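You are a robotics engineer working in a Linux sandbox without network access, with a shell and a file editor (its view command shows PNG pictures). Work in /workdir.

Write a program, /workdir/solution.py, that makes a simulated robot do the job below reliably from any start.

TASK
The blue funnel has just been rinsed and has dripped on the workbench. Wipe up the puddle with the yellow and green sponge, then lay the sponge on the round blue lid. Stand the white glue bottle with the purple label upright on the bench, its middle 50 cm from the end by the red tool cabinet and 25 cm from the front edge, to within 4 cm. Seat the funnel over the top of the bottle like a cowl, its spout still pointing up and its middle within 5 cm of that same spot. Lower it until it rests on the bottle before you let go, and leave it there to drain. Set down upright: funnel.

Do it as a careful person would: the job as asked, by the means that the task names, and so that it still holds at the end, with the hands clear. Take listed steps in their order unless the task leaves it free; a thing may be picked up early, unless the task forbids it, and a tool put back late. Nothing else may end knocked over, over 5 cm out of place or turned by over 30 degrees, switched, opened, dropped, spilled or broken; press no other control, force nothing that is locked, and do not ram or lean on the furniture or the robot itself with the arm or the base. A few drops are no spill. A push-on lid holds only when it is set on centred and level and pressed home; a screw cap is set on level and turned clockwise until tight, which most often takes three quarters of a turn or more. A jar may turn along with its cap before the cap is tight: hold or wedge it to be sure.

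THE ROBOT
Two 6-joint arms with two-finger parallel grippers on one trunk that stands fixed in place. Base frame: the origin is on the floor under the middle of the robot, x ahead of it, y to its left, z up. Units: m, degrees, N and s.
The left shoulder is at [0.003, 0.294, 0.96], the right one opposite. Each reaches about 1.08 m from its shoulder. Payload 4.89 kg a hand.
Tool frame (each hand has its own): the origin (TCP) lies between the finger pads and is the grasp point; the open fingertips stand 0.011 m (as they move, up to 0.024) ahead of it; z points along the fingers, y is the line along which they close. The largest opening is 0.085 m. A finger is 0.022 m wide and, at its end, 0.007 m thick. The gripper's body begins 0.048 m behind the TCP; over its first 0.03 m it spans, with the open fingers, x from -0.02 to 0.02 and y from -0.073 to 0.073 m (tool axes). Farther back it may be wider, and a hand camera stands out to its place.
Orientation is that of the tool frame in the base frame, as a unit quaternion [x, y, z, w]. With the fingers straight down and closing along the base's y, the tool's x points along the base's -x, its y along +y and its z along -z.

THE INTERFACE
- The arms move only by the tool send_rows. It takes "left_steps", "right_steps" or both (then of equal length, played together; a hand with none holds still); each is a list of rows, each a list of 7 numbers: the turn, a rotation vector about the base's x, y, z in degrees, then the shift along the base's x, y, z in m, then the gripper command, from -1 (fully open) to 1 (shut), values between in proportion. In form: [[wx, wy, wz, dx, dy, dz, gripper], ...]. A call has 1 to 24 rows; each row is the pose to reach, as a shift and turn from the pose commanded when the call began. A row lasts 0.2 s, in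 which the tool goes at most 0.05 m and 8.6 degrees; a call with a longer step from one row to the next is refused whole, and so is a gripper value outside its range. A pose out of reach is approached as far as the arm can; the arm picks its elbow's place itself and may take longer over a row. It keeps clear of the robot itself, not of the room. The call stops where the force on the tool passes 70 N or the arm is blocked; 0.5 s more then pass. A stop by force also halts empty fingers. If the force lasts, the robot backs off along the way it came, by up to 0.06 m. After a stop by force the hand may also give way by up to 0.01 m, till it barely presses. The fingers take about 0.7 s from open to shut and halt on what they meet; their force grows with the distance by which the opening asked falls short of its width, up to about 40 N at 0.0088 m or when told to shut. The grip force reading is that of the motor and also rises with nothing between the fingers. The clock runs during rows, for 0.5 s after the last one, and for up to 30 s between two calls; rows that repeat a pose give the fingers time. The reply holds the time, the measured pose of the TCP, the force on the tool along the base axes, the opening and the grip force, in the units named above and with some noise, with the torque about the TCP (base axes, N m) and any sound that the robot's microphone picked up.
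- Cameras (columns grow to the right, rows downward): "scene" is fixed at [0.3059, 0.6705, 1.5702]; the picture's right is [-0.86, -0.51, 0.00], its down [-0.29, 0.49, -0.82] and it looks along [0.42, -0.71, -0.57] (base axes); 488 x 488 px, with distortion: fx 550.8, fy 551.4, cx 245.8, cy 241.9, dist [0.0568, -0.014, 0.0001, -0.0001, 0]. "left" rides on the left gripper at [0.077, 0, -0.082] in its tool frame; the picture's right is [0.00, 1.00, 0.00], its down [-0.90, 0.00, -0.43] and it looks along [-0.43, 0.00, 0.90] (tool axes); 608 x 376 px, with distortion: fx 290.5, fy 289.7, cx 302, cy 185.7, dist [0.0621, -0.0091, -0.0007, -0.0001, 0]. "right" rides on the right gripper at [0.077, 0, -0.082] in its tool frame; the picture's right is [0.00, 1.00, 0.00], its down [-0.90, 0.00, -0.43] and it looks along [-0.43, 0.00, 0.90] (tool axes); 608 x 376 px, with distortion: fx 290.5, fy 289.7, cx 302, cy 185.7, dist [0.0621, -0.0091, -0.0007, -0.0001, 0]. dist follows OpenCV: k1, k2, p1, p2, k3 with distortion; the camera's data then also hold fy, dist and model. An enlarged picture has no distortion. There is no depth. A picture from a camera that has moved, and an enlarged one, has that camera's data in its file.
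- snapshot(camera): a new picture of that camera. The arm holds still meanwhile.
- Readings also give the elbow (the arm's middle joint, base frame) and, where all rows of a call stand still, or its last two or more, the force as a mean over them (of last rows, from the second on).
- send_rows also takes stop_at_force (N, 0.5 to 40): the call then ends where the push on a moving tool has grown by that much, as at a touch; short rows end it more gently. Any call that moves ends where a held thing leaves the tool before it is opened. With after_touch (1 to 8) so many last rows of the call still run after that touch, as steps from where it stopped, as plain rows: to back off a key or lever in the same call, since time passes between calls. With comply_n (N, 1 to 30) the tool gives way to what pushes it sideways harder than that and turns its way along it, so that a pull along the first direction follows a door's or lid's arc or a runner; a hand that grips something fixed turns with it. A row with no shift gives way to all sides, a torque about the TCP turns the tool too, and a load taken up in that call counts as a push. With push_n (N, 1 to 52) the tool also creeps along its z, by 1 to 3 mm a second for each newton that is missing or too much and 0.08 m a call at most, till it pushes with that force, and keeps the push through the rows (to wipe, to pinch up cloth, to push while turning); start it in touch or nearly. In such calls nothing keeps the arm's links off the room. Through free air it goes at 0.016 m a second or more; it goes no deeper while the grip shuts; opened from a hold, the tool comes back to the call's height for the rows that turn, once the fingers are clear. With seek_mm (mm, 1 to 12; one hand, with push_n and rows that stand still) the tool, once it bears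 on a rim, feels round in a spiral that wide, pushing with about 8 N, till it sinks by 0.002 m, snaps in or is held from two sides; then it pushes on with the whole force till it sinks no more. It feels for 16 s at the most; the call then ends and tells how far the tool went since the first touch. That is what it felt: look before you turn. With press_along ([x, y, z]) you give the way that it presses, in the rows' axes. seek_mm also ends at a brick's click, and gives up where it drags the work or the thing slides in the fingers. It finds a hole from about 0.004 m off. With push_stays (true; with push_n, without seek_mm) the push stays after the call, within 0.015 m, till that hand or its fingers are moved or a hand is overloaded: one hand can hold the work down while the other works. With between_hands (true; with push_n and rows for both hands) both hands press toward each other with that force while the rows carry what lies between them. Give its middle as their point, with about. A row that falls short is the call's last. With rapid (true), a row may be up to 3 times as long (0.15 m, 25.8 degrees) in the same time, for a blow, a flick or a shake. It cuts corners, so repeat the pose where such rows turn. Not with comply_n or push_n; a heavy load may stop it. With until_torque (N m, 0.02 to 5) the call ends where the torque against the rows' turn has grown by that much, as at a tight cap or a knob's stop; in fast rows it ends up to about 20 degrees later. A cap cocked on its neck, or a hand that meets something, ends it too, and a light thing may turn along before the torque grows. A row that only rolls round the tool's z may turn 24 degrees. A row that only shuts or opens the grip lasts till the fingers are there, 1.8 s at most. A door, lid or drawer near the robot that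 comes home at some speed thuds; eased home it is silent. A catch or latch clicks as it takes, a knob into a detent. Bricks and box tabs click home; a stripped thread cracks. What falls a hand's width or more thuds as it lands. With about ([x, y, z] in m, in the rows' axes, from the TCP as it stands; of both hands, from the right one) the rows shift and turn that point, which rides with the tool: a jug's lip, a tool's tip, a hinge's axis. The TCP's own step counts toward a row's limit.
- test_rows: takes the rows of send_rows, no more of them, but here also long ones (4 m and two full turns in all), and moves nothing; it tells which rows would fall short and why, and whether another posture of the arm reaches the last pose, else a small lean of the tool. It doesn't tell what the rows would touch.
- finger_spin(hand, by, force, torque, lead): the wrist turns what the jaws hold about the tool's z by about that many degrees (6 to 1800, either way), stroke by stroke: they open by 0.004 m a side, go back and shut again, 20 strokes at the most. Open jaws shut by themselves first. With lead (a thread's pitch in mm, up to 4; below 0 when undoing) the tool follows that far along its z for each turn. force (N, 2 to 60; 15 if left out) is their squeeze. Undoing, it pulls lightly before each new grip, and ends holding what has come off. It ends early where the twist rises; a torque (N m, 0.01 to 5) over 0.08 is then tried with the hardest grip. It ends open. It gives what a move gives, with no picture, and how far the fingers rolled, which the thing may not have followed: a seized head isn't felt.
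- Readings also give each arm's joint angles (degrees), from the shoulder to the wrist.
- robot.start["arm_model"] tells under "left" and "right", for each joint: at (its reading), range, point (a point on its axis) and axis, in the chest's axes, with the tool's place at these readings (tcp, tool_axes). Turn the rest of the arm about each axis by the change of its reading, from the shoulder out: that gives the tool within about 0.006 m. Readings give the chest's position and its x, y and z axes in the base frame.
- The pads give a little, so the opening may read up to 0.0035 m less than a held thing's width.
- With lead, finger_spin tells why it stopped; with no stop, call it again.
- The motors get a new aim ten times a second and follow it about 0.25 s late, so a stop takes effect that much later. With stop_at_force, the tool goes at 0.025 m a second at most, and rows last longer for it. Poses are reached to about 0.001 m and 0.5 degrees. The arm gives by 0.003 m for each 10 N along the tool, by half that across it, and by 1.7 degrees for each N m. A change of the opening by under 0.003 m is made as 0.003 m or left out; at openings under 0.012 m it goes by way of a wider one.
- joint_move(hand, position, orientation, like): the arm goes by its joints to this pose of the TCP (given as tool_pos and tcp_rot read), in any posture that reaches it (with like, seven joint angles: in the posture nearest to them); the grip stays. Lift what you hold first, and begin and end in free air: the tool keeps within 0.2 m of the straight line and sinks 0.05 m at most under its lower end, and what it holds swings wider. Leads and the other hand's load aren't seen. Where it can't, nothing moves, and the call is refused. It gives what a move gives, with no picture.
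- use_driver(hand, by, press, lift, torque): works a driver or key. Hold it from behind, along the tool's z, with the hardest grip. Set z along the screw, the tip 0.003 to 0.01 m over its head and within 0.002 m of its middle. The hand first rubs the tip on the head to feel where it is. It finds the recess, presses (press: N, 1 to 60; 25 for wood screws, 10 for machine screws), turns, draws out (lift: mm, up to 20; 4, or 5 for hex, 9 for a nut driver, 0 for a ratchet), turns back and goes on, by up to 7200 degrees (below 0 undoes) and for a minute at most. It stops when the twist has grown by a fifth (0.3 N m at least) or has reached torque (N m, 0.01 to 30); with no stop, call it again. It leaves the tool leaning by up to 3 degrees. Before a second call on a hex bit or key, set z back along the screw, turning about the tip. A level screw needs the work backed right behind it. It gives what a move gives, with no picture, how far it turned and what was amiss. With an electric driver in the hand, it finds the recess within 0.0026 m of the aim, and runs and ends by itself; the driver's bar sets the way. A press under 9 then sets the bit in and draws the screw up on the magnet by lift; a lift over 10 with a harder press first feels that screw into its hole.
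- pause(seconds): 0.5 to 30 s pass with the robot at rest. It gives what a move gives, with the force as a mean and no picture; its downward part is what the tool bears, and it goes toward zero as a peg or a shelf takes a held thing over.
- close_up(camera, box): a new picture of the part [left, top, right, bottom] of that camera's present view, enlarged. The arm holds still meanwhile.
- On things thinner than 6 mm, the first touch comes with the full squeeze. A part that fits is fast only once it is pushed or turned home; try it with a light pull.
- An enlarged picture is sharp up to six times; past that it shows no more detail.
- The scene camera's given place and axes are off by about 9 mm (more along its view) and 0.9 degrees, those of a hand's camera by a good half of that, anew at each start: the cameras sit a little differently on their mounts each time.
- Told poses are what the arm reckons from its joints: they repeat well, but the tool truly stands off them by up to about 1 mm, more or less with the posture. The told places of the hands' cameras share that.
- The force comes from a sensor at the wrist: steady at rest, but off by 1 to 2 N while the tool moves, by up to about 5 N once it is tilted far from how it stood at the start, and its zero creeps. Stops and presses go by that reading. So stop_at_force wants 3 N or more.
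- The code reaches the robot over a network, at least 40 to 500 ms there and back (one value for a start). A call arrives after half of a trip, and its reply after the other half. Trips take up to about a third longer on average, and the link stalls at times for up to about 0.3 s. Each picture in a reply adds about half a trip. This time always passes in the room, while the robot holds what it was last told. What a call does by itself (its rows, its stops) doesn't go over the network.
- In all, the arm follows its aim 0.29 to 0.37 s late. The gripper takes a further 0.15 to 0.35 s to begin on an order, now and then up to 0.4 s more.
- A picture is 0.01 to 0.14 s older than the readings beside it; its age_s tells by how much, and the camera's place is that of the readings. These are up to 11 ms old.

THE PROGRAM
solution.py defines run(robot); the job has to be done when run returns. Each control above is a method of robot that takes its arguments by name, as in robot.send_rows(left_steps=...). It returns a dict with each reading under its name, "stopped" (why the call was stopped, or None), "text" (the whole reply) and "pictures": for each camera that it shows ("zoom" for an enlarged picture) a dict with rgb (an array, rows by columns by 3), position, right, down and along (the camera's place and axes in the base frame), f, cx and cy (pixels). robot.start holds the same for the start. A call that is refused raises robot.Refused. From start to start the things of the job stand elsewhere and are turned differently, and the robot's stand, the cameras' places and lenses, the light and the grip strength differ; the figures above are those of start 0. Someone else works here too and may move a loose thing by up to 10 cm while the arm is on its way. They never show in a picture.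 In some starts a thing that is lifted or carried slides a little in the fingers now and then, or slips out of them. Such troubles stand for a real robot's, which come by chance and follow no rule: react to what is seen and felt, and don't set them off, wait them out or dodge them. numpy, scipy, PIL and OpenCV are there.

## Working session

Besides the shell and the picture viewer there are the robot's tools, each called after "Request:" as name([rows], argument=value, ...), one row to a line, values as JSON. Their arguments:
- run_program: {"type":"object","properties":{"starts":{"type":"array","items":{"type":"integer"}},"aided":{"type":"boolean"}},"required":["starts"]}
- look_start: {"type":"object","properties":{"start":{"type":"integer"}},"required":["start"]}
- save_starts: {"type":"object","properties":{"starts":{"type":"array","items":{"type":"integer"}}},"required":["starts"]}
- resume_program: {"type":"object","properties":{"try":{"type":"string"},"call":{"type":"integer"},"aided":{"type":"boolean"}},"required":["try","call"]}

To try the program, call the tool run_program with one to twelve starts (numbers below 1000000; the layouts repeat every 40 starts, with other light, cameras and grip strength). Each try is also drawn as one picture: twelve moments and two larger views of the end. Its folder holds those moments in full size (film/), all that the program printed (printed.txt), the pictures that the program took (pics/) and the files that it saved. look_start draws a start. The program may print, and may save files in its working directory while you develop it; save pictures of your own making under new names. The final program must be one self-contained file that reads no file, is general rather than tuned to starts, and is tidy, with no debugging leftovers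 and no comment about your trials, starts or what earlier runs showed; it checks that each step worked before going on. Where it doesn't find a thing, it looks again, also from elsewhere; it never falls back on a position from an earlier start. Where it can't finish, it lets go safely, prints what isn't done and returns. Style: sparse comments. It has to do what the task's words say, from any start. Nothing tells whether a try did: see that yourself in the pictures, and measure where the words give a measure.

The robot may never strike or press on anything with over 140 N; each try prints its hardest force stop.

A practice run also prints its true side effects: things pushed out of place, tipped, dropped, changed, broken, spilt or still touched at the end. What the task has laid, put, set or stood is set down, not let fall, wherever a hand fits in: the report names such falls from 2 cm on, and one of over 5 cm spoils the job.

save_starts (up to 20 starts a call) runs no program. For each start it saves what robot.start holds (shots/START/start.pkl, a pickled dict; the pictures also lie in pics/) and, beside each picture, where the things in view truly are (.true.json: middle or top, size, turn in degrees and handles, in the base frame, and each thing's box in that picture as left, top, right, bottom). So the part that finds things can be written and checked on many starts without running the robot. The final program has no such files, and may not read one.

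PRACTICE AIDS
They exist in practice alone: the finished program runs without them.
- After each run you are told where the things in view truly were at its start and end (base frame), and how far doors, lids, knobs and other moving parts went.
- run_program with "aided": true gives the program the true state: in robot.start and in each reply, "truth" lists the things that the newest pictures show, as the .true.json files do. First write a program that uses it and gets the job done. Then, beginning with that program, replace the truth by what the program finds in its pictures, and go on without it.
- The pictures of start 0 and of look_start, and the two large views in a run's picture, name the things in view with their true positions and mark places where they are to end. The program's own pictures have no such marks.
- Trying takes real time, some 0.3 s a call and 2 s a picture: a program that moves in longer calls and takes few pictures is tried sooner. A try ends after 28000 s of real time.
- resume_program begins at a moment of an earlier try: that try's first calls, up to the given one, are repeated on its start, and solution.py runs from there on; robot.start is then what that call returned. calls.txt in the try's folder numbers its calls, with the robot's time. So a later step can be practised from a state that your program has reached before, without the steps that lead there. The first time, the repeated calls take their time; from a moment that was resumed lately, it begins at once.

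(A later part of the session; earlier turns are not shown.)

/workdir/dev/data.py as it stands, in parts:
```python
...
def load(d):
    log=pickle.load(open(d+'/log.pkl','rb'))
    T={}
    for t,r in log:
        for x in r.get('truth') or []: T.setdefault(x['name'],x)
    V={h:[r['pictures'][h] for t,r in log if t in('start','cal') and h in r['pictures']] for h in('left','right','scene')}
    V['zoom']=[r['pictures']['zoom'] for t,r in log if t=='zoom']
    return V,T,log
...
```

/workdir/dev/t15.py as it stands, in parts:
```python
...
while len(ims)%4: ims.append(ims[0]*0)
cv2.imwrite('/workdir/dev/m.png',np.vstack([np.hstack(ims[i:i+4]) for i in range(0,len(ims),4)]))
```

Request:
run_program(starts=[30,31,32,33,34,35,36,37,38,39])

```text
start 30: the program ran to its end; ended at 246 s after 114 calls; force stops 0; side effects: none; picture: runs/031_start30/film.png
truly, at the start (base frame, m): sponge middle [0.868, -0.152, 0.816]; lid middle [0.69, -0.33, 0.805], turned -90.0 degrees; glue bottle middle [0.718, 0.314, 0.887], turned 132.0 degrees; arms' mounting strip top [0.675, 0.45, 0.8], turned -90.0 degrees; funnel middle [0.602, 0.02, 0.862], turned 154.0 degrees
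truly, at the end (base frame, m): sponge middle [0.689, -0.332, 0.826]; lid middle [0.69, -0.33, 0.805], turned -90.0 degrees; glue bottle middle [0.786, -0.05, 0.887], turned 108.0 degrees; arms' mounting strip top [0.675, 0.45, 0.8], turned -90.0 degrees; funnel middle [0.778, -0.045, 0.952], turned 151.0 degrees
truly, parts that move: steering wheel turns from -35 (shut) to 35 (open) degrees: -0 at the start, -0 to -0 on the way, -0 at the end; transmitter power switch slides from 0 (shut) to 8 (open) mm: 0 at the start, 0 to 0 on the way, 0 at the end; throttle trigger slides from 0 (shut) to 12 (open) mm: -0 at the start, -0 to -0 on the way, -0 at the end; front right wheel hub turns from 0 (shut) to 360 (open) degrees: 0 at the start, 0 to 0 on the way, 0 at the end; front outer door latch turns from 0 (shut) to 90 (open) degrees: 0 at the start, 0 to 0 on the way, 0 at the end
Done: the puddle is wiped up, the sponge is on the lid and the funnel sits on the bottle.

start 31: the program ran to its end; ended at 204 s after 111 calls; force stops 0; side effects: none; picture: runs/031_start31/film.png
truly, at the start (base frame, m): sponge middle [0.807, -0.023, 0.816]; lid middle [0.64, -0.28, 0.805], turned -90.0 degrees; glue bottle middle [0.579, 0.36, 0.887], turned 17.0 degrees; arms' mounting strip top [0.625, 0.5, 0.8], turned -90.0 degrees; funnel middle [0.562, 0.129, 0.862], turned -171.0 degrees
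truly, at the end (base frame, m): sponge middle [0.64, -0.281, 0.826]; lid middle [0.64, -0.28, 0.805], turned -90.0 degrees; glue bottle middle [0.736, -0.003, 0.887], turned -9.0 degrees; arms' mounting strip top [0.625, 0.5, 0.8], turned -90.0 degrees; funnel middle [0.726, -0.004, 0.952], turned -173.0 degrees
truly, parts that move: steering wheel turns from -35 (shut) to 35 (open) degrees: -0 at the start, -0 to -0 on the way, -0 at the end; transmitter power switch slides from 0 (shut) to 8 (open) mm: 0 at the start, 0 to 0 on the way, 0 at the end; throttle trigger slides from 0 (shut) to 12 (open) mm: -0 at the start, -0 to -0 on the way, -0 at the end; front right wheel hub turns from 0 (shut) to 360 (open) degrees: 0 at the start, 0 to 0 on the way, 0 at the end; front outer door latch turns from 0 (shut) to 90 (open) degrees: 0 at the start, 0 to 0 on the way, 0 at the end
Done: the puddle is wiped up, the sponge is on the lid and the funnel sits on the bottle.

start 32: the program ran to its end; ended at 212 s after 110 calls; force stops 0; side effects: none; picture: runs/031_start32/film.png
truly, at the start (base frame, m): sponge middle [0.767, -0.088, 0.816]; lid middle [0.64, -0.28, 0.805], turned -90.0 degrees; glue bottle middle [0.632, 0.361, 0.887], turned 167.0 degrees; arms' mounting strip top [0.625, 0.5, 0.8], turned -90.0 degrees; funnel middle [0.584, 0.167, 0.862], turned 130.0 degrees
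truly, at the end (base frame, m): sponge middle [0.641, -0.28, 0.826]; lid middle [0.64, -0.28, 0.805], turned -90.0 degrees; glue bottle middle [0.737, -0.002, 0.887], turned 141.0 degrees; arms' mounting strip top [0.625, 0.5, 0.8], turned -90.0 degrees; funnel middle [0.731, 0.007, 0.952], turned 125.0 degrees
truly, parts that move: steering wheel turns from -35 (shut) to 35 (open) degrees: -0 at the start, -0 to -0 on the way, -0 at the end; transmitter power switch slides from 0 (shut) to 8 (open) mm: 0 at the start, 0 to 0 on the way, 0 at the end; throttle trigger slides from 0 (shut) to 12 (open) mm: -0 at the start, -0 to -0 on the way, -0 at the end; front right wheel hub turns from 0 (shut) to 360 (open) degrees: 0 at the start, 0 to 0 on the way, 0 at the end; front outer door latch turns from 0 (shut) to 90 (open) degrees: 0 at the start, 0 to 0 on the way, 0 at the end
Done: the puddle is wiped up, the sponge is on the lid and the funnel sits on the bottle.

start 33: the program ran to its end; ended at 228 s after 111 calls; force stops 0; side effects: none; picture: runs/031_start33/film.png
truly, at the start (base frame, m): sponge middle [0.879, -0.178, 0.816]; lid middle [0.69, -0.38, 0.805], turned -90.0 degrees; glue bottle middle [0.683, 0.286, 0.887], turned -142.0 degrees; arms' mounting strip top [0.675, 0.4, 0.8], turned -90.0 degrees; funnel middle [0.616, 0.081, 0.862], turned -41.0 degrees
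truly, at the end (base frame, m): sponge middle [0.692, -0.381, 0.826]; lid middle [0.69, -0.38, 0.805], turned -90.0 degrees; glue bottle middle [0.787, -0.097, 0.887], turned -165.0 degrees; arms' mounting strip top [0.675, 0.4, 0.8], turned -90.0 degrees; funnel middle [0.794, -0.104, 0.952], turned -45.0 degrees
truly, parts that move: steering wheel turns from -35 (shut) to 35 (open) degrees: -0 at the start, -0 to -0 on the way, -0 at the end; transmitter power switch slides from 0 (shut) to 8 (open) mm: 0 at the start, 0 to 0 on the way, 0 at the end; throttle trigger slides from 0 (shut) to 12 (open) mm: -0 at the start, -0 to -0 on the way, -0 at the end; front right wheel hub turns from 0 (shut) to 360 (open) degrees: 0 at the start, 0 to 0 on the way, 0 at the end; front outer door latch turns from 0 (shut) to 90 (open) degrees: 0 at the start, 0 to 0 on the way, 0 at the end; outer battery door turns from 0 (shut) to 90 (open) degrees: 90 at the start, 90 to 90 on the way, 90 at the end
Done: the puddle is wiped up, the sponge is on the lid and the funnel sits on the bottle.

start 34: the program ran to its end; ended at 209 s after 113 calls; force stops 0; side effects: none; picture: runs/031_start34/film.png
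truly, at the start (base frame, m): sponge middle [0.901, -0.227, 0.816]; lid middle [0.74, -0.38, 0.805], turned -90.0 degrees; glue bottle middle [0.792, 0.263, 0.887], turned 140.0 degrees; arms' mounting strip top [0.725, 0.4, 0.8], turned -90.0 degrees; funnel middle [0.777, 0.116, 0.862], turned -119.0 degrees
truly, at the end (base frame, m): sponge middle [0.741, -0.381, 0.826]; lid middle [0.74, -0.38, 0.805], turned -90.0 degrees; glue bottle middle [0.842, -0.101, 0.887], turned 118.0 degrees; arms' mounting strip top [0.725, 0.4, 0.8], turned -90.0 degrees; funnel middle [0.835, -0.109, 0.952], turned -130.0 degrees
truly, parts that move: steering wheel turns from -35 (shut) to 35 (open) degrees: -0 at the start, -0 to -0 on the way, -0 at the end; transmitter power switch slides from 0 (shut) to 8 (open) mm: 0 at the start, 0 to 0 on the way, 0 at the end; front right wheel hub turns from 0 (shut) to 360 (open) degrees: 0 at the start, 0 to 0 on the way, 0 at the end; throttle trigger slides from 0 (shut) to 12 (open) mm: -0 at the start, -0 to -0 on the way, -0 at the end; outer battery door turns from 0 (shut) to 90 (open) degrees: 90 at the start, 90 to 90 on the way, 90 at the end; front outer door latch turns from 0 (shut) to 90 (open) degrees: 0 at the start, 0 to 0 on the way, 0 at the end
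Done: the puddle is wiped up, the sponge is on the lid and the funnel sits on the bottle.

start 35: the program ran to its end; ended at 221 s after 111 calls; force stops 0; side effects: none; picture: runs/031_start35/film.png
truly, at the start (base frame, m): sponge middle [0.874, -0.185, 0.816]; lid middle [0.69, -0.33, 0.805], turned -90.0 degrees; glue bottle middle [0.707, 0.309, 0.887], turned 147.0 degrees; arms' mounting strip top [0.675, 0.45, 0.8], turned -90.0 degrees; funnel middle [0.701, 0.165, 0.862], turned -111.0 degrees
truly, at the end (base frame, m): sponge middle [0.691, -0.329, 0.826]; lid middle [0.69, -0.33, 0.805], turned -90.0 degrees; glue bottle middle [0.786, -0.05, 0.887], turned 124.0 degrees; arms' mounting strip top [0.675, 0.45, 0.8], turned -90.0 degrees; funnel middle [0.781, -0.058, 0.952], turned -122.0 degrees
truly, parts that move: steering wheel turns from -35 (shut) to 35 (open) degrees: -0 at the start, -0 to -0 on the way, -0 at the end; throttle trigger slides from 0 (shut) to 12 (open) mm: -0 at the start, -0 to -0 on the way, -0 at the end; front right wheel hub turns from 0 (shut) to 360 (open) degrees: 0 at the start, 0 to 0 on the way, 0 at the end; front outer door latch turns from 0 (shut) to 90 (open) degrees: 0 at the start, 0 to 0 on the way, 0 at the end; transmitter power switch slides from 0 (shut) to 8 (open) mm: 0 at the start, 0 to 0 on the way, 0 at the end
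Done: the puddle is wiped up, the sponge is on the lid and the funnel sits on the bottle.

start 36: the program ran to its end; ended at 252 s after 110 calls; force stops 0; side effects: none; picture: runs/031_start36/film.png
truly, at the start (base frame, m): sponge middle [0.839, -0.102, 0.816]; lid middle [0.64, -0.33, 0.805], turned -90.0 degrees; glue bottle middle [0.705, 0.305, 0.887], turned 15.0 degrees; arms' mounting strip top [0.625, 0.45, 0.8], turned -90.0 degrees; funnel middle [0.607, 0.064, 0.862], turned -106.0 degrees
truly, at the end (base frame, m): sponge middle [0.64, -0.332, 0.826]; lid middle [0.64, -0.33, 0.805], turned -90.0 degrees; glue bottle middle [0.74, -0.048, 0.887], turned -10.0 degrees; arms' mounting strip top [0.625, 0.45, 0.8], turned -90.0 degrees; funnel middle [0.737, -0.058, 0.952], turned -108.0 degrees
truly, parts that move: steering wheel turns from -35 (shut) to 35 (open) degrees: -0 at the start, -0 to -0 on the way, -0 at the end; transmitter power switch slides from 0 (shut) to 8 (open) mm: 0 at the start, 0 to 0 on the way, 0 at the end; throttle trigger slides from 0 (shut) to 12 (open) mm: -0 at the start, -0 to -0 on the way, -0 at the end; front right wheel hub turns from 0 (shut) to 360 (open) degrees: 0 at the start, 0 to 0 on the way, 0 at the end; front outer door latch turns from 0 (shut) to 90 (open) degrees: 0 at the start, 0 to 0 on the way, 0 at the end
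Done: the puddle is wiped up, the sponge is on the lid and the funnel sits on the bottle.

start 37: the program ran to its end; ended at 329 s after 169 calls; force stops 0; side effects: none; picture: runs/031_start37/film.png
truly, at the start (base frame, m): sponge middle [0.838, -0.113, 0.816]; lid middle [0.69, -0.38, 0.805], turned -90.0 degrees; glue bottle middle [0.634, 0.26, 0.887], turned 84.0 degrees; arms' mounting strip top [0.675, 0.4, 0.8], turned -90.0 degrees; funnel middle [0.748, 0.108, 0.862], turned -33.0 degrees
truly, at the end (base frame, m): sponge middle [0.691, -0.381, 0.826]; lid middle [0.69, -0.38, 0.805], turned -90.0 degrees; glue bottle middle [0.788, -0.097, 0.887], turned 64.0 degrees; arms' mounting strip top [0.675, 0.4, 0.8], turned -90.0 degrees; funnel middle [0.795, -0.105, 0.952], turned -48.0 degrees
truly, parts that move: steering wheel turns from -35 (shut) to 35 (open) degrees: -0 at the start, -0 to -0 on the way, -0 at the end; transmitter power switch slides from 0 (shut) to 8 (open) mm: 0 at the start, 0 to 0 on the way, 0 at the end; throttle trigger slides from 0 (shut) to 12 (open) mm: -0 at the start, -0 to -0 on the way, -0 at the end; front right wheel hub turns from 0 (shut) to 360 (open) degrees: 0 at the start, 0 to 0 on the way, 0 at the end; front outer door latch turns from 0 (shut) to 90 (open) degrees: 0 at the start, 0 to 0 on the way, 0 at the end; outer battery door turns from 0 (shut) to 90 (open) degrees: 90 at the start, 90 to 90 on the way, 90 at the end
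Setback: the glue bottle is not in the fingers.
Setback: the glue bottle is not in the fingers.
Done: the puddle is wiped up, the sponge is on the lid and the funnel sits on the bottle.

start 38: the program ran to its end; ended at 228 s after 113 calls; force stops 0; side effects: none; picture: runs/031_start38/film.png
truly, at the start (base frame, m): sponge middle [0.817, 0.015, 0.816]; lid middle [0.69, -0.28, 0.805], turned -90.0 degrees; glue bottle middle [0.674, 0.381, 0.887], turned 32.0 degrees; arms' mounting strip top [0.675, 0.5, 0.8], turned -90.0 degrees; funnel middle [0.745, 0.22, 0.862], turned 62.0 degrees
truly, at the end (base frame, m): sponge middle [0.692, -0.28, 0.826]; lid middle [0.69, -0.281, 0.805], turned -90.0 degrees; glue bottle middle [0.786, -0.001, 0.887], turned 1.0 degrees; arms' mounting strip top [0.675, 0.5, 0.8], turned -90.0 degrees; funnel middle [0.793, 0.006, 0.952], turned 48.0 degrees
truly, parts that move: steering wheel turns from -35 (shut) to 35 (open) degrees: -0 at the start, -0 to -0 on the way, -0 at the end; throttle trigger slides from 0 (shut) to 12 (open) mm: -0 at the start, -0 to -0 on the way, -0 at the end; front right wheel hub turns from 0 (shut) to 360 (open) degrees: 0 at the start, 0 to 0 on the way, 0 at the end; front outer door latch turns from 0 (shut) to 90 (open) degrees: 0 at the start, 0 to 0 on the way, 0 at the end; transmitter power switch slides from 0 (shut) to 8 (open) mm: 0 at the start, 0 to 0 on the way, 0 at the end
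Done: the puddle is wiped up, the sponge is on the lid and the funnel sits on the bottle.

start 39: the program ran to its end; ended at 308 s after 141 calls; force stops 0; side effects: none; picture: runs/031_start39/film.png
truly, at the start (base frame, m): sponge middle [0.862, -0.259, 0.816]; lid middle [0.69, -0.33, 0.805], turned -90.0 degrees; glue bottle middle [0.766, 0.334, 0.887], turned -145.0 degrees; arms' mounting strip top [0.675, 0.45, 0.8], turned -90.0 degrees; funnel middle [0.612, 0.28, 0.862], turned -105.0 degrees
truly, at the end (base frame, m): sponge middle [0.691, -0.33, 0.826]; lid middle [0.689, -0.33, 0.805], turned -90.0 degrees; glue bottle middle [0.785, -0.05, 0.887], turned -167.0 degrees; arms' mounting strip top [0.675, 0.45, 0.8], turned -90.0 degrees; funnel middle [0.779, -0.058, 0.952], turned -124.0 degrees
truly, parts that move: steering wheel turns from -35 (shut) to 35 (open) degrees: -0 at the start, -0 to -0 on the way, -0 at the end; throttle trigger slides from 0 (shut) to 12 (open) mm: -0 at the start, -0 to -0 on the way, -0 at the end; front right wheel hub turns from 0 (shut) to 360 (open) degrees: 0 at the start, 0 to 0 on the way, 0 at the end; front outer door latch turns from 0 (shut) to 90 (open) degrees: 0 at the start, 0 to 0 on the way, 0 at the end; transmitter power switch slides from 0 (shut) to 8 (open) mm: 0 at the start, 0 to 0 on the way, 0 at the end
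Setback: the glue bottle is not in the fingers.
Done: the puddle is wiped up, the sponge is on the lid and the funnel sits on the bottle.
```

```bash
cd /workdir; cp solution.py dev/solution_031.py; ls runs/031_start30 runs/031_start30/pics | head -70 | tr '\n' ' '; cat runs/031_start30/pics/$(ls runs/031_start30/pics | grep json | tail -1)
```

```text
runs/031_start30: calls.txt film film.png pics printed.txt solution.py  runs/031_start30/pics: 000_left.json 000_left.png 000_right.json 000_right.png 000_scene.json 000_scene.png 002_right.json 002_right.png 005_right.json 005_right.png 007_right.json 007_right.png 010_right.json 010_right.png 014_left.json 014_left.png 016_left.json 016_left.png 019_left.json 019_left.png 021_left.json 021_left.png 026_right.json 026_right.png 028_right.json 028_right.png 031_right.json 031_right.png 050_left.json 050_left.png 052_left.json 052_left.png 055_left.json 055_left.png 065_right.json 065_right.png 069_left.json 069_left.png 072_left.json 072_left.png 074_left.json 074_left.png 087_left.json 087_left.png 089_left.json 089_left.png 093_right.json 093_right.png 095_left.json 095_left.png 098_left.json 098_left.png 101_left.json 101_left.png 103_left.json 103_left.png 108_left.json 108_left.png 110_right.json 110_right.png 111_left.json {"position": [0.6753, 0.2498, 1.2432], "right": [-0.0001, 1.0, -0.0011], "down": [0.9963, 0.0001, 0.0863], "along": [0.0863, -0.0011, -0.9963], "f": 290.5, "cx": 302.0, "cy": 185.7, "fy": 289.7, "dist": [0.0621, -0.0091, -0.0007, -0.0001, 0], "model": "radial", "age_s": 0.035}
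```

```bash
cd /workdir; cat > dev/check.py <<'E'
import sys,glob,json,re,cv2,numpy as np
# usage: check.py BATCH start:lidx,lidy ... ; flattened before/after crops round the puddle and the lid
batch=sys.argv[1]; tiles=[]
for a in sys.argv[2:]:
    st,xy=a.split(':'); lx,ly=map(float,xy.split(',')); d=f'runs/{batch}_start{st}/pics'
    X,Y=np.meshgrid(np.linspace(lx+.07,lx-.11,150),np.linspace(ly+.28,ly+.10,150),indexing='ij'); P=np.dstack([X,Y,np.full(X.shape,.8)])
    fs=sorted(glob.glob(d+'/*_right.json')); col=[]
    for f in (fs[3],fs[-2]):
        c=json.load(open(f)); im=cv2.imread(f[:-4]+'png'); q=(P-c['position'])@np.array([c['right'],c['down'],c['along']]).T
        u=q[...,:2]/q[...,2:]; r=(u**2).sum(2,keepdims=True); u=u*(1+c['dist'][0]*r+c['dist'][1]*r*r)
        t=cv2.remap(im,np.float32(u[...,0]*c['f']+c['cx']),np.float32(u[...,1]*c['fy']+c['cy']),cv2.INTER_CUBIC).astype(np.float32)
        m=np.median(t,axis=(0,1)); t=np.clip(140+(t/m-1)*600,0,255).astype(np.uint8); col.append(np.pad(t,((2,2),(2,2),(0,0))))
    t=np.vstack(col); cv2.putText(t,st,(5,18),0,.55,(255,255,255),2); tiles.append(t)
while len(tiles)%6: tiles.append(tiles[0]*0)
cv2.imwrite('dev/m.png',np.vstack([np.hstack(tiles[i:i+6]) for i in range(0,len(tiles),6)]))
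E
python dev/check.py 031 30:.69,-.33 31:.64,-.28 32:.64,-.28 33:.69,-.38 34:.74,-.38 35:.69,-.33 36:.64,-.33 37:.69,-.38 38:.69,-.28 39:.69,-.33
python - <<'E'
import numpy as np
R={30:((.69,-.33),(.786,-.05),(.778,-.045)),31:((.64,-.28),(.736,-.003),(.726,-.004)),32:((.64,-.28),(.737,-.002),(.731,.007)),33:((.69,-.38),(.787,-.097),(.794,-.104)),34:((.74,-.38),(.842,-.101),(.835,-.109)),35:((.69,-.33),(.786,-.05),(.781,-.058)),36:((.64,-.33),(.74,-.048),(.737,-.058)),37:((.69,-.38),(.788,-.097),(.795,-.105)),38:((.69,-.28),(.786,-.001),(.793,.006)),39:((.69,-.33),(.785,-.05),(.779,-.058))}
for k,(l,b,f) in R.items():
    g=np.add(l,(.1,.28)); print(k,'bottle %.0f mm, funnel %.0f mm'%(1e3*np.linalg.norm(g-b),1e3*np.linalg.norm(g-f)))
E
```

```text
30 bottle 4 mm, funnel 13 mm
31 bottle 5 mm, funnel 15 mm
32 bottle 4 mm, funnel 11 mm
33 bottle 4 mm, funnel 6 mm
34 bottle 2 mm, funnel 10 mm
35 bottle 4 mm, funnel 12 mm
36 bottle 2 mm, funnel 9 mm
37 bottle 4 mm, funnel 7 mm
38 bottle 4 mm, funnel 7 mm
39 bottle 5 mm, funnel 14 mm
```

View /workdir/dev/m.png

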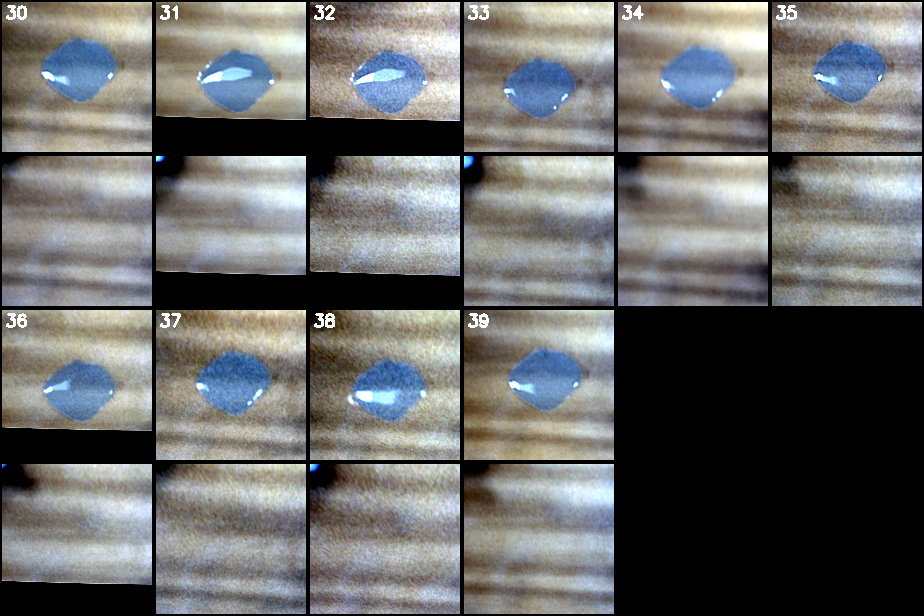

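View /workdir/runs/031_start37/film.png

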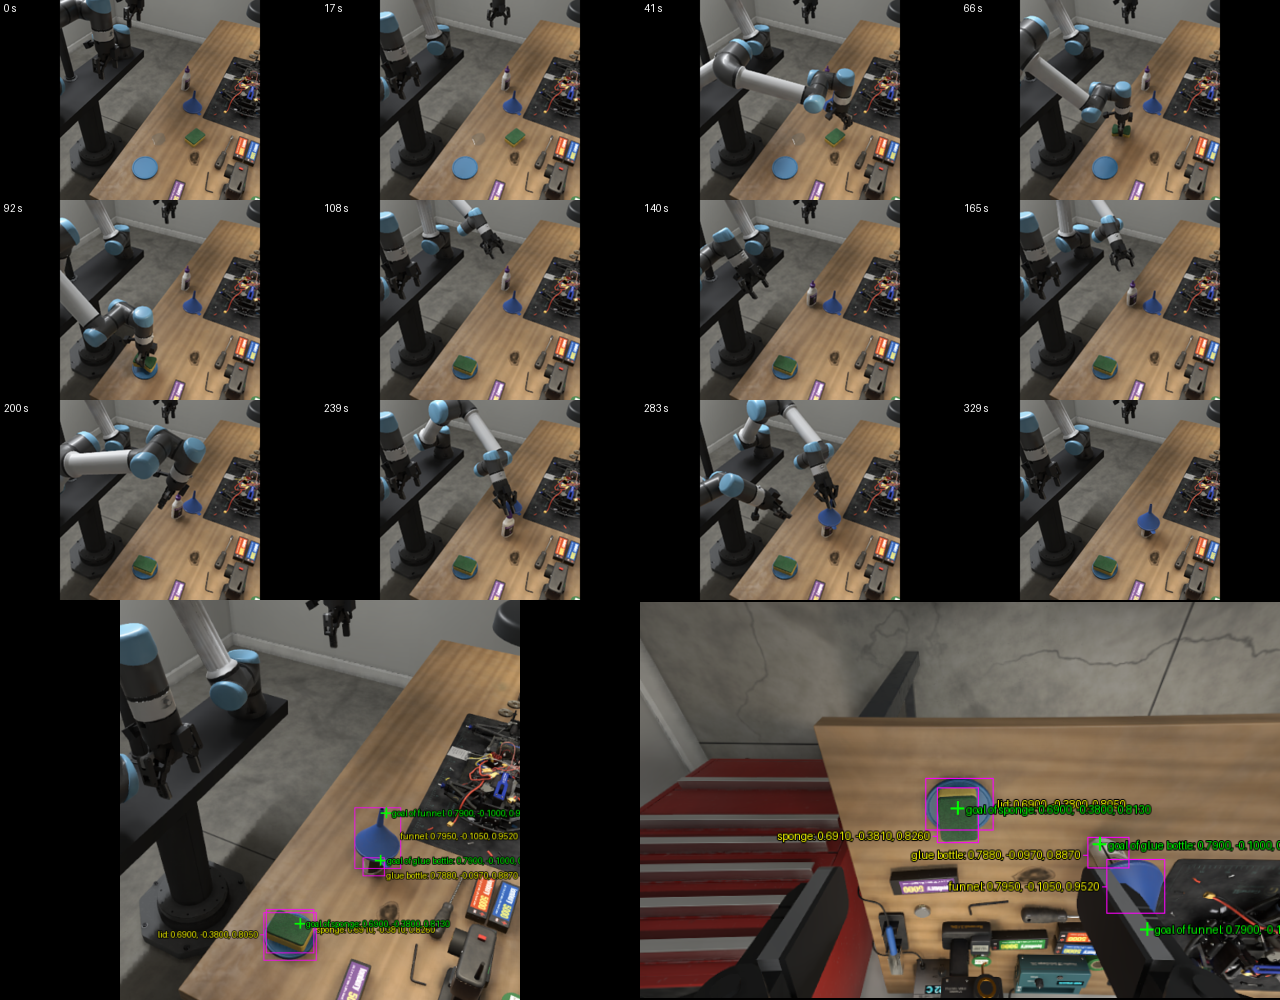

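Request:
run_program(starts=[1020,2025,3004,4009,5012,6015,7019,8006,9022,10027,11033,12038])

```text
start 1020: the program ran to its end; ended at 339 s after 146 calls; force stops 0; side effects: none; picture: runs/032_start1020/film.png
truly, at the start (base frame, m): sponge middle [0.948, -0.149, 0.816]; lid middle [0.74, -0.38, 0.805], turned -90.0 degrees; glue bottle middle [0.67, 0.257, 0.887], turned 110.0 degrees; arms' mounting strip top [0.725, 0.4, 0.8], turned -90.0 degrees; funnel middle [0.684, 0.027, 0.862], turned -162.0 degrees
truly, at the end (base frame, m): sponge middle [0.74, -0.38, 0.826]; lid middle [0.74, -0.38, 0.805], turned -90.0 degrees; glue bottle middle [0.837, -0.102, 0.887], turned 91.0 degrees; arms' mounting strip top [0.725, 0.4, 0.8], turned -90.0 degrees; funnel middle [0.827, -0.105, 0.952], turned -165.0 degrees
truly, parts that move: steering wheel turns from -35 (shut) to 35 (open) degrees: -0 at the start, -0 to -0 on the way, -0 at the end; front right wheel hub turns from 0 (shut) to 360 (open) degrees: 0 at the start, 0 to 0 on the way, 0 at the end; throttle trigger slides from 0 (shut) to 12 (open) mm: -0 at the start, -0 to -0 on the way, -0 at the end; front outer door latch turns from 0 (shut) to 90 (open) degrees: 0 at the start, 0 to 0 on the way, 0 at the end; transmitter power switch slides from 0 (shut) to 8 (open) mm: 0 at the start, 0 to 0 on the way, 0 at the end
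Done: the puddle is wiped up, the sponge is on the lid and the funnel sits on the bottle.

start 2025: the program ran to its end; ended at 282 s after 143 calls; force stops 0; side effects: none; picture: runs/032_start2025/film.png
truly, at the start (base frame, m): sponge middle [0.947, -0.006, 0.816]; lid middle [0.74, -0.28, 0.805], turned -90.0 degrees; glue bottle middle [0.755, 0.369, 0.887], turned 55.0 degrees; arms' mounting strip top [0.725, 0.5, 0.8], turned -90.0 degrees; funnel middle [0.715, 0.217, 0.862], turned 13.0 degrees
truly, at the end (base frame, m): sponge middle [0.74, -0.28, 0.826]; lid middle [0.74, -0.28, 0.805], turned -90.0 degrees; glue bottle middle [0.843, 0.003, 0.887], turned 33.0 degrees; arms' mounting strip top [0.725, 0.5, 0.8], turned -90.0 degrees; funnel middle [0.853, 0.003, 0.952], turned 1.0 degrees
truly, parts that move: steering wheel turns from -35 (shut) to 35 (open) degrees: -0 at the start, -0 to -0 on the way, -0 at the end; front right wheel hub turns from 0 (shut) to 360 (open) degrees: 0 at the start, 0 to 0 on the way, 0 at the end; throttle trigger slides from 0 (shut) to 12 (open) mm: -0 at the start, -0 to -0 on the way, -0 at the end; outer battery door turns from 0 (shut) to 90 (open) degrees: 90 at the start, 90 to 90 on the way, 90 at the end; front outer door latch turns from 0 (shut) to 90 (open) degrees: 0 at the start, 0 to 0 on the way, 0 at the end; transmitter power switch slides from 0 (shut) to 8 (open) mm: 0 at the start, 0 to 0 on the way, 0 at the end
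Done: the puddle is wiped up, the sponge is on the lid and the funnel sits on the bottle.

start 3004: the program ran to its end; ended at 209 s after 112 calls; force stops 0; side effects: none; picture: runs/032_start3004/film.png
truly, at the start (base frame, m): sponge middle [0.858, -0.074, 0.816]; lid middle [0.64, -0.38, 0.805], turned -90.0 degrees; glue bottle middle [0.654, 0.285, 0.887], turned 108.0 degrees; arms' mounting strip top [0.625, 0.4, 0.8], turned -90.0 degrees; funnel middle [0.601, 0.064, 0.862], turned -79.0 degrees
truly, at the end (base frame, m): sponge middle [0.642, -0.381, 0.826]; lid middle [0.64, -0.38, 0.805], turned -90.0 degrees; glue bottle middle [0.737, -0.097, 0.887], turned 83.0 degrees; arms' mounting strip top [0.625, 0.4, 0.8], turned -90.0 degrees; funnel middle [0.738, -0.107, 0.952], turned -84.0 degrees
truly, parts that move: steering wheel turns from -35 (shut) to 35 (open) degrees: -0 at the start, -0 to -0 on the way, -0 at the end; transmitter power switch slides from 0 (shut) to 8 (open) mm: 0 at the start, 0 to 0 on the way, 0 at the end; throttle trigger slides from 0 (shut) to 12 (open) mm: -0 at the start, -0 to -0 on the way, -0 at the end; front right wheel hub turns from 0 (shut) to 360 (open) degrees: 0 at the start, 0 to 0 on the way, 0 at the end; front outer door latch turns from 0 (shut) to 90 (open) degrees: 0 at the start, 0 to 0 on the way, 0 at the end
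Done: the puddle is wiped up, the sponge is on the lid and the funnel sits on the bottle.

start 4009: the program ran to its end; ended at 222 s after 112 calls; force stops 0; side effects: none; picture: runs/032_start4009/film.png
truly, at the start (base frame, m): sponge middle [0.839, -0.114, 0.816]; lid middle [0.64, -0.28, 0.805], turned -90.0 degrees; glue bottle middle [0.693, 0.365, 0.887], turned -8.0 degrees; arms' mounting strip top [0.625, 0.5, 0.8], turned -90.0 degrees; funnel middle [0.714, 0.122, 0.862], turned -82.0 degrees
truly, at the end (base frame, m): sponge middle [0.64, -0.279, 0.826]; lid middle [0.64, -0.28, 0.805], turned -90.0 degrees; glue bottle middle [0.739, -0.003, 0.887], turned -35.0 degrees; arms' mounting strip top [0.625, 0.5, 0.8], turned -90.0 degrees; funnel middle [0.739, -0.013, 0.952], turned -89.0 degrees
truly, parts that move: steering wheel turns from -35 (shut) to 35 (open) degrees: -0 at the start, -0 to -0 on the way, -0 at the end; throttle trigger slides from 0 (shut) to 12 (open) mm: -0 at the start, -0 to -0 on the way, -0 at the end; front right wheel hub turns from 0 (shut) to 360 (open) degrees: 0 at the start, 0 to 0 on the way, 0 at the end; front outer door latch turns from 0 (shut) to 90 (open) degrees: 0 at the start, 0 to 0 on the way, 0 at the end; transmitter power switch slides from 0 (shut) to 8 (open) mm: 0 at the start, 0 to 0 on the way, 0 at the end
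Done: the puddle is wiped up, the sponge is on the lid and the funnel sits on the bottle.

start 5012: the program ran to its end; ended at 213 s after 111 calls; force stops 0; side effects: none; picture: runs/032_start5012/film.png
truly, at the start (base frame, m): sponge middle [0.813, -0.138, 0.816]; lid middle [0.69, -0.33, 0.805], turned -90.0 degrees; glue bottle middle [0.766, 0.316, 0.887], turned -90.0 degrees; arms' mounting strip top [0.675, 0.45, 0.8], turned -90.0 degrees; funnel middle [0.603, 0.242, 0.862], turned 152.0 degrees
truly, at the end (base frame, m): sponge middle [0.69, -0.33, 0.826]; lid middle [0.69, -0.33, 0.805], turned -90.0 degrees; glue bottle middle [0.788, -0.047, 0.888], turned -114.0 degrees; arms' mounting strip top [0.675, 0.45, 0.8], turned -90.0 degrees; funnel middle [0.78, -0.041, 0.952], turned 139.0 degrees
truly, parts that move: steering wheel turns from -35 (shut) to 35 (open) degrees: -0 at the start, -0 to -0 on the way, -0 at the end; throttle trigger slides from 0 (shut) to 12 (open) mm: -0 at the start, -0 to -0 on the way, -0 at the end; front right wheel hub turns from 0 (shut) to 360 (open) degrees: 0 at the start, 0 to 0 on the way, 0 at the end; front outer door latch turns from 0 (shut) to 90 (open) degrees: 0 at the start, 0 to 0 on the way, 0 at the end; transmitter power switch slides from 0 (shut) to 8 (open) mm: 0 at the start, 0 to 0 on the way, 0 at the end
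Done: the puddle is wiped up, the sponge is on the lid and the funnel sits on the bottle.

start 6015: the program ran to its end; ended at 224 s after 115 calls; force stops 0; side effects: none; picture: runs/032_start6015/film.png
truly, at the start (base frame, m): sponge middle [0.792, -0.114, 0.816]; lid middle [0.64, -0.38, 0.805], turned -90.0 degrees; glue bottle middle [0.639, 0.254, 0.887], turned -161.0 degrees; arms' mounting strip top [0.625, 0.4, 0.8], turned -90.0 degrees; funnel middle [0.644, 0.101, 0.862], turned 61.0 degrees
truly, at the end (base frame, m): sponge middle [0.642, -0.379, 0.826]; lid middle [0.64, -0.38, 0.805], turned -90.0 degrees; glue bottle middle [0.736, -0.098, 0.887], turned 173.0 degrees; arms' mounting strip top [0.625, 0.4, 0.8], turned -90.0 degrees; funnel middle [0.741, -0.089, 0.952], turned 60.0 degrees
truly, parts that move: steering wheel turns from -35 (shut) to 35 (open) degrees: -0 at the start, -0 to -0 on the way, -0 at the end; transmitter power switch slides from 0 (shut) to 8 (open) mm: 0 at the start, 0 to 0 on the way, 0 at the end; throttle trigger slides from 0 (shut) to 12 (open) mm: -0 at the start, -0 to -0 on the way, -0 at the end; front right wheel hub turns from 0 (shut) to 360 (open) degrees: 0 at the start, 0 to 0 on the way, 0 at the end; front outer door latch turns from 0 (shut) to 90 (open) degrees: 0 at the start, 0 to 0 on the way, 0 at the end
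Done: the puddle is wiped up, the sponge is on the lid and the funnel sits on the bottle.

start 7019: the program ran to its end; ended at 231 s after 109 calls; force stops 0; side effects: none; picture: runs/032_start7019/film.png
truly, at the start (base frame, m): sponge middle [0.765, -0.077, 0.816]; lid middle [0.64, -0.33, 0.805], turned -90.0 degrees; glue bottle middle [0.621, 0.311, 0.887], turned 179.0 degrees; arms' mounting strip top [0.625, 0.45, 0.8], turned -90.0 degrees; funnel middle [0.591, 0.047, 0.862], turned 148.0 degrees
truly, at the end (base frame, m): sponge middle [0.64, -0.331, 0.826]; lid middle [0.64, -0.33, 0.805], turned -90.0 degrees; glue bottle middle [0.74, -0.048, 0.887], turned 170.0 degrees; arms' mounting strip top [0.625, 0.45, 0.8], turned -90.0 degrees; funnel middle [0.732, -0.043, 0.952], turned 149.0 degrees
truly, parts that move: steering wheel turns from -35 (shut) to 35 (open) degrees: -0 at the start, -0 to -0 on the way, -0 at the end; transmitter power switch slides from 0 (shut) to 8 (open) mm: 0 at the start, 0 to 0 on the way, 0 at the end; throttle trigger slides from 0 (shut) to 12 (open) mm: -0 at the start, -0 to -0 on the way, -0 at the end; front right wheel hub turns from 0 (shut) to 360 (open) degrees: 0 at the start, 0 to 0 on the way, 0 at the end; front outer door latch turns from 0 (shut) to 90 (open) degrees: 0 at the start, 0 to 0 on the way, 0 at the end; outer battery door turns from 0 (shut) to 90 (open) degrees: 90 at the start, 90 to 90 on the way, 90 at the end
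Done: the puddle is wiped up, the sponge is on the lid and the funnel sits on the bottle.

start 8006: the program ran to its end; ended at 325 s after 170 calls; force stops 0; side effects: none; picture: runs/032_start8006/film.png
truly, at the start (base frame, m): sponge middle [0.901, -0.31, 0.816]; lid middle [0.74, -0.38, 0.805], turned -90.0 degrees; glue bottle middle [0.747, 0.258, 0.887], turned 131.0 degrees; arms' mounting strip top [0.725, 0.4, 0.8], turned -90.0 degrees; funnel middle [0.695, -0.025, 0.862], turned -35.0 degrees
truly, at the end (base frame, m): sponge middle [0.74, -0.38, 0.826]; lid middle [0.74, -0.38, 0.805], turned -90.0 degrees; glue bottle middle [0.839, -0.099, 0.887], turned 113.0 degrees; arms' mounting strip top [0.725, 0.4, 0.8], turned -90.0 degrees; funnel middle [0.847, -0.105, 0.952], turned -34.0 degrees
truly, parts that move: steering wheel turns from -35 (shut) to 35 (open) degrees: -0 at the start, -0 to -0 on the way, -0 at the end; transmitter power switch slides from 0 (shut) to 8 (open) mm: 0 at the start, 0 to 0 on the way, 0 at the end; front right wheel hub turns from 0 (shut) to 360 (open) degrees: 0 at the start, 0 to 0 on the way, 0 at the end; throttle trigger slides from 0 (shut) to 12 (open) mm: -0 at the start, -0 to -0 on the way, -0 at the end; outer battery door turns from 0 (shut) to 90 (open) degrees: 90 at the start, 90 to 90 on the way, 90 at the end; front outer door latch turns from 0 (shut) to 90 (open) degrees: 0 at the start, 0 to 0 on the way, 0 at the end
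Setback: the glue bottle is not in the fingers.
Setback: the glue bottle is not in the fingers.
Done: the puddle is wiped up, the sponge is on the lid and the funnel sits on the bottle.

start 9022: the program ran to its end; ended at 205 s after 111 calls; force stops 0; side effects: none; picture: runs/032_start9022/film.png
truly, at the start (base frame, m): sponge middle [0.871, -0.13, 0.816]; lid middle [0.69, -0.33, 0.805], turned -90.0 degrees; glue bottle middle [0.692, 0.314, 0.887], turned 151.0 degrees; arms' mounting strip top [0.675, 0.45, 0.8], turned -90.0 degrees; funnel middle [0.606, 0.132, 0.862], turned 159.0 degrees
truly, at the end (base frame, m): sponge middle [0.692, -0.331, 0.826]; lid middle [0.69, -0.33, 0.805], turned -90.0 degrees; glue bottle middle [0.787, -0.048, 0.887], turned 128.0 degrees; arms' mounting strip top [0.675, 0.45, 0.8], turned -90.0 degrees; funnel middle [0.778, -0.043, 0.952], turned 154.0 degrees
truly, parts that move: steering wheel turns from -35 (shut) to 35 (open) degrees: -0 at the start, -0 to -0 on the way, -0 at the end; transmitter power switch slides from 0 (shut) to 8 (open) mm: 0 at the start, 0 to 0 on the way, 0 at the end; throttle trigger slides from 0 (shut) to 12 (open) mm: -0 at the start, -0 to -0 on the way, -0 at the end; front right wheel hub turns from 0 (shut) to 360 (open) degrees: 0 at the start, 0 to 0 on the way, 0 at the end; front outer door latch turns from 0 (shut) to 90 (open) degrees: 0 at the start, 0 to 0 on the way, 0 at the end; outer battery door turns from 0 (shut) to 90 (open) degrees: 90 at the start, 90 to 90 on the way, 90 at the end
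Done: the puddle is wiped up, the sponge is on the lid and the funnel sits on the bottle.

start 10027: the program ran to its end; ended at 230 s after 112 calls; force stops 0; side effects: none; picture: runs/032_start10027/film.png
truly, at the start (base frame, m): sponge middle [0.848, -0.272, 0.816]; lid middle [0.64, -0.38, 0.805], turned -90.0 degrees; glue bottle middle [0.657, 0.282, 0.887], turned 116.0 degrees; arms' mounting strip top [0.625, 0.4, 0.8], turned -90.0 degrees; funnel middle [0.648, 0.057, 0.862], turned 170.0 degrees
truly, at the end (base frame, m): sponge middle [0.641, -0.382, 0.826]; lid middle [0.64, -0.38, 0.805], turned -90.0 degrees; glue bottle middle [0.736, -0.096, 0.887], turned 91.0 degrees; arms' mounting strip top [0.625, 0.4, 0.8], turned -90.0 degrees; funnel middle [0.726, -0.093, 0.952], turned 163.0 degrees
truly, parts that move: steering wheel turns from -35 (shut) to 35 (open) degrees: -0 at the start, -0 to -0 on the way, -0 at the end; transmitter power switch slides from 0 (shut) to 8 (open) mm: 0 at the start, 0 to 0 on the way, 0 at the end; throttle trigger slides from 0 (shut) to 12 (open) mm: -0 at the start, -0 to -0 on the way, -0 at the end; front right wheel hub turns from 0 (shut) to 360 (open) degrees: 0 at the start, 0 to 0 on the way, 0 at the end; front outer door latch turns from 0 (shut) to 90 (open) degrees: 0 at the start, 0 to 0 on the way, 0 at the end; outer battery door turns from 0 (shut) to 90 (open) degrees: 90 at the start, 90 to 90 on the way, 90 at the end
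Done: the puddle is wiped up, the sponge is on the lid and the funnel sits on the bottle.

start 11033: the program ran to its end; ended at 412 s after 216 calls; force stops 0; side effects: none; picture: runs/032_start11033/film.png
truly, at the start (base frame, m): sponge middle [0.879, -0.178, 0.816]; lid middle [0.69, -0.38, 0.805], turned -90.0 degrees; glue bottle middle [0.683, 0.286, 0.887], turned -142.0 degrees; arms' mounting strip top [0.675, 0.4, 0.8], turned -90.0 degrees; funnel middle [0.616, 0.081, 0.862], turned -41.0 degrees
truly, at the end (base frame, m): sponge middle [0.692, -0.379, 0.826]; lid middle [0.69, -0.38, 0.805], turned -90.0 degrees; glue bottle middle [0.781, -0.077, 0.887], turned -177.0 degrees; arms' mounting strip top [0.675, 0.4, 0.8], turned -90.0 degrees; funnel middle [0.788, -0.084, 0.952], turned -47.0 degrees
truly, parts that move: steering wheel turns from -35 (shut) to 35 (open) degrees: -0 at the start, -0 to -0 on the way, -0 at the end; throttle trigger slides from 0 (shut) to 12 (open) mm: -0 at the start, -0 to -0 on the way, -0 at the end; front right wheel hub turns from 0 (shut) to 360 (open) degrees: 0 at the start, 0 to 0 on the way, 0 at the end; front outer door latch turns from 0 (shut) to 90 (open) degrees: 0 at the start, 0 to 0 on the way, 0 at the end; outer battery door turns from 0 (shut) to 90 (open) degrees: 90 at the start, 90 to 90 on the way, 90 at the end; transmitter power switch slides from 0 (shut) to 8 (open) mm: 0 at the start, 0 to 0 on the way, 0 at the end
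Setback: the glue bottle is not in the fingers.
Setback: the glue bottle is not in the fingers.
Setback: the glue bottle is not in the fingers.
Setback: the glue bottle is not in the fingers.
Done: the puddle is wiped up, the sponge is on the lid and the funnel sits on the bottle.

start 12038: the program ran to its end; ended at 229 s after 110 calls; force stops 0; side effects: none; picture: runs/032_start12038/film.png
truly, at the start (base frame, m): sponge middle [0.817, 0.015, 0.816]; lid middle [0.69, -0.28, 0.805], turned -90.0 degrees; glue bottle middle [0.674, 0.381, 0.887], turned 32.0 degrees; arms' mounting strip top [0.675, 0.5, 0.8], turned -90.0 degrees; funnel middle [0.745, 0.22, 0.862], turned 62.0 degrees
truly, at the end (base frame, m): sponge middle [0.692, -0.281, 0.826]; lid middle [0.69, -0.28, 0.805], turned -90.0 degrees; glue bottle middle [0.79, -0.001, 0.887], turned 6.0 degrees; arms' mounting strip top [0.675, 0.5, 0.8], turned -90.0 degrees; funnel middle [0.797, 0.006, 0.952], turned 47.0 degrees
truly, parts that move: steering wheel turns from -35 (shut) to 35 (open) degrees: -0 at the start, -0 to -0 on the way, -0 at the end; transmitter power switch slides from 0 (shut) to 8 (open) mm: 0 at the start, 0 to 0 on the way, 0 at the end; throttle trigger slides from 0 (shut) to 12 (open) mm: -0 at the start, -0 to -0 on the way, -0 at the end; front right wheel hub turns from 0 (shut) to 360 (open) degrees: 0 at the start, 0 to 0 on the way, 0 at the end; front outer door latch turns from 0 (shut) to 90 (open) degrees: 0 at the start, 0 to 0 on the way, 0 at the end
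Done: the puddle is wiped up, the sponge is on the lid and the funnel sits on the bottle.
```

```bash
cd /workdir; python dev/check.py 032 1020:.74,-.38 2025:.74,-.28 3004:.64,-.38 4009:.64,-.28 5012:.69,-.33 6015:.64,-.38 7019:.64,-.33 8006:.74,-.38 9022:.69,-.33 10027:.64,-.38 11033:.69,-.38 12038:.69,-.28
python - <<'E'
import numpy as np
R={1020:((.74,-.38),(.837,-.102),(.827,-.105)),2025:((.74,-.28),(.843,.003),(.853,.003)),3004:((.64,-.38),(.737,-.097),(.738,-.107)),4009:((.64,-.28),(.739,-.003),(.739,-.013)),5012:((.69,-.33),(.788,-.047),(.78,-.041)),6015:((.64,-.38),(.736,-.098),(.741,-.089)),7019:((.64,-.33),(.74,-.048),(.732,-.043)),8006:((.74,-.38),(.839,-.099),(.847,-.105)),9022:((.69,-.33),(.787,-.048),(.778,-.043)),10027:((.64,-.38),(.736,-.096),(.726,-.093)),11033:((.69,-.38),(.781,-.077),(.788,-.084)),12038:((.69,-.28),(.79,-.001),(.797,.006))}
for k,(l,b,f) in R.items():
    g=np.add(l,(.1,.28)); print(k,'bottle %.0f mm, funnel %.0f mm'%(1e3*np.linalg.norm(g-b),1e3*np.linalg.norm(g-f)))
E
cmp solution.py dev/solution_031.py && cmp solution.py runs/032_start1020/solution.py && echo same
```

```text
1020 bottle 4 mm, funnel 14 mm
2025 bottle 4 mm, funnel 13 mm
3004 bottle 4 mm, funnel 7 mm
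4009 bottle 3 mm, funnel 13 mm
5012 bottle 4 mm, funnel 13 mm
6015 bottle 4 mm, funnel 11 mm
7019 bottle 2 mm, funnel 11 mm
8006 bottle 1 mm, funnel 9 mm
9022 bottle 4 mm, funnel 14 mm
10027 bottle 6 mm, funnel 16 mm
11033 bottle 25 mm, funnel 16 mm
12038 bottle 1 mm, funnel 9 mm
same
```

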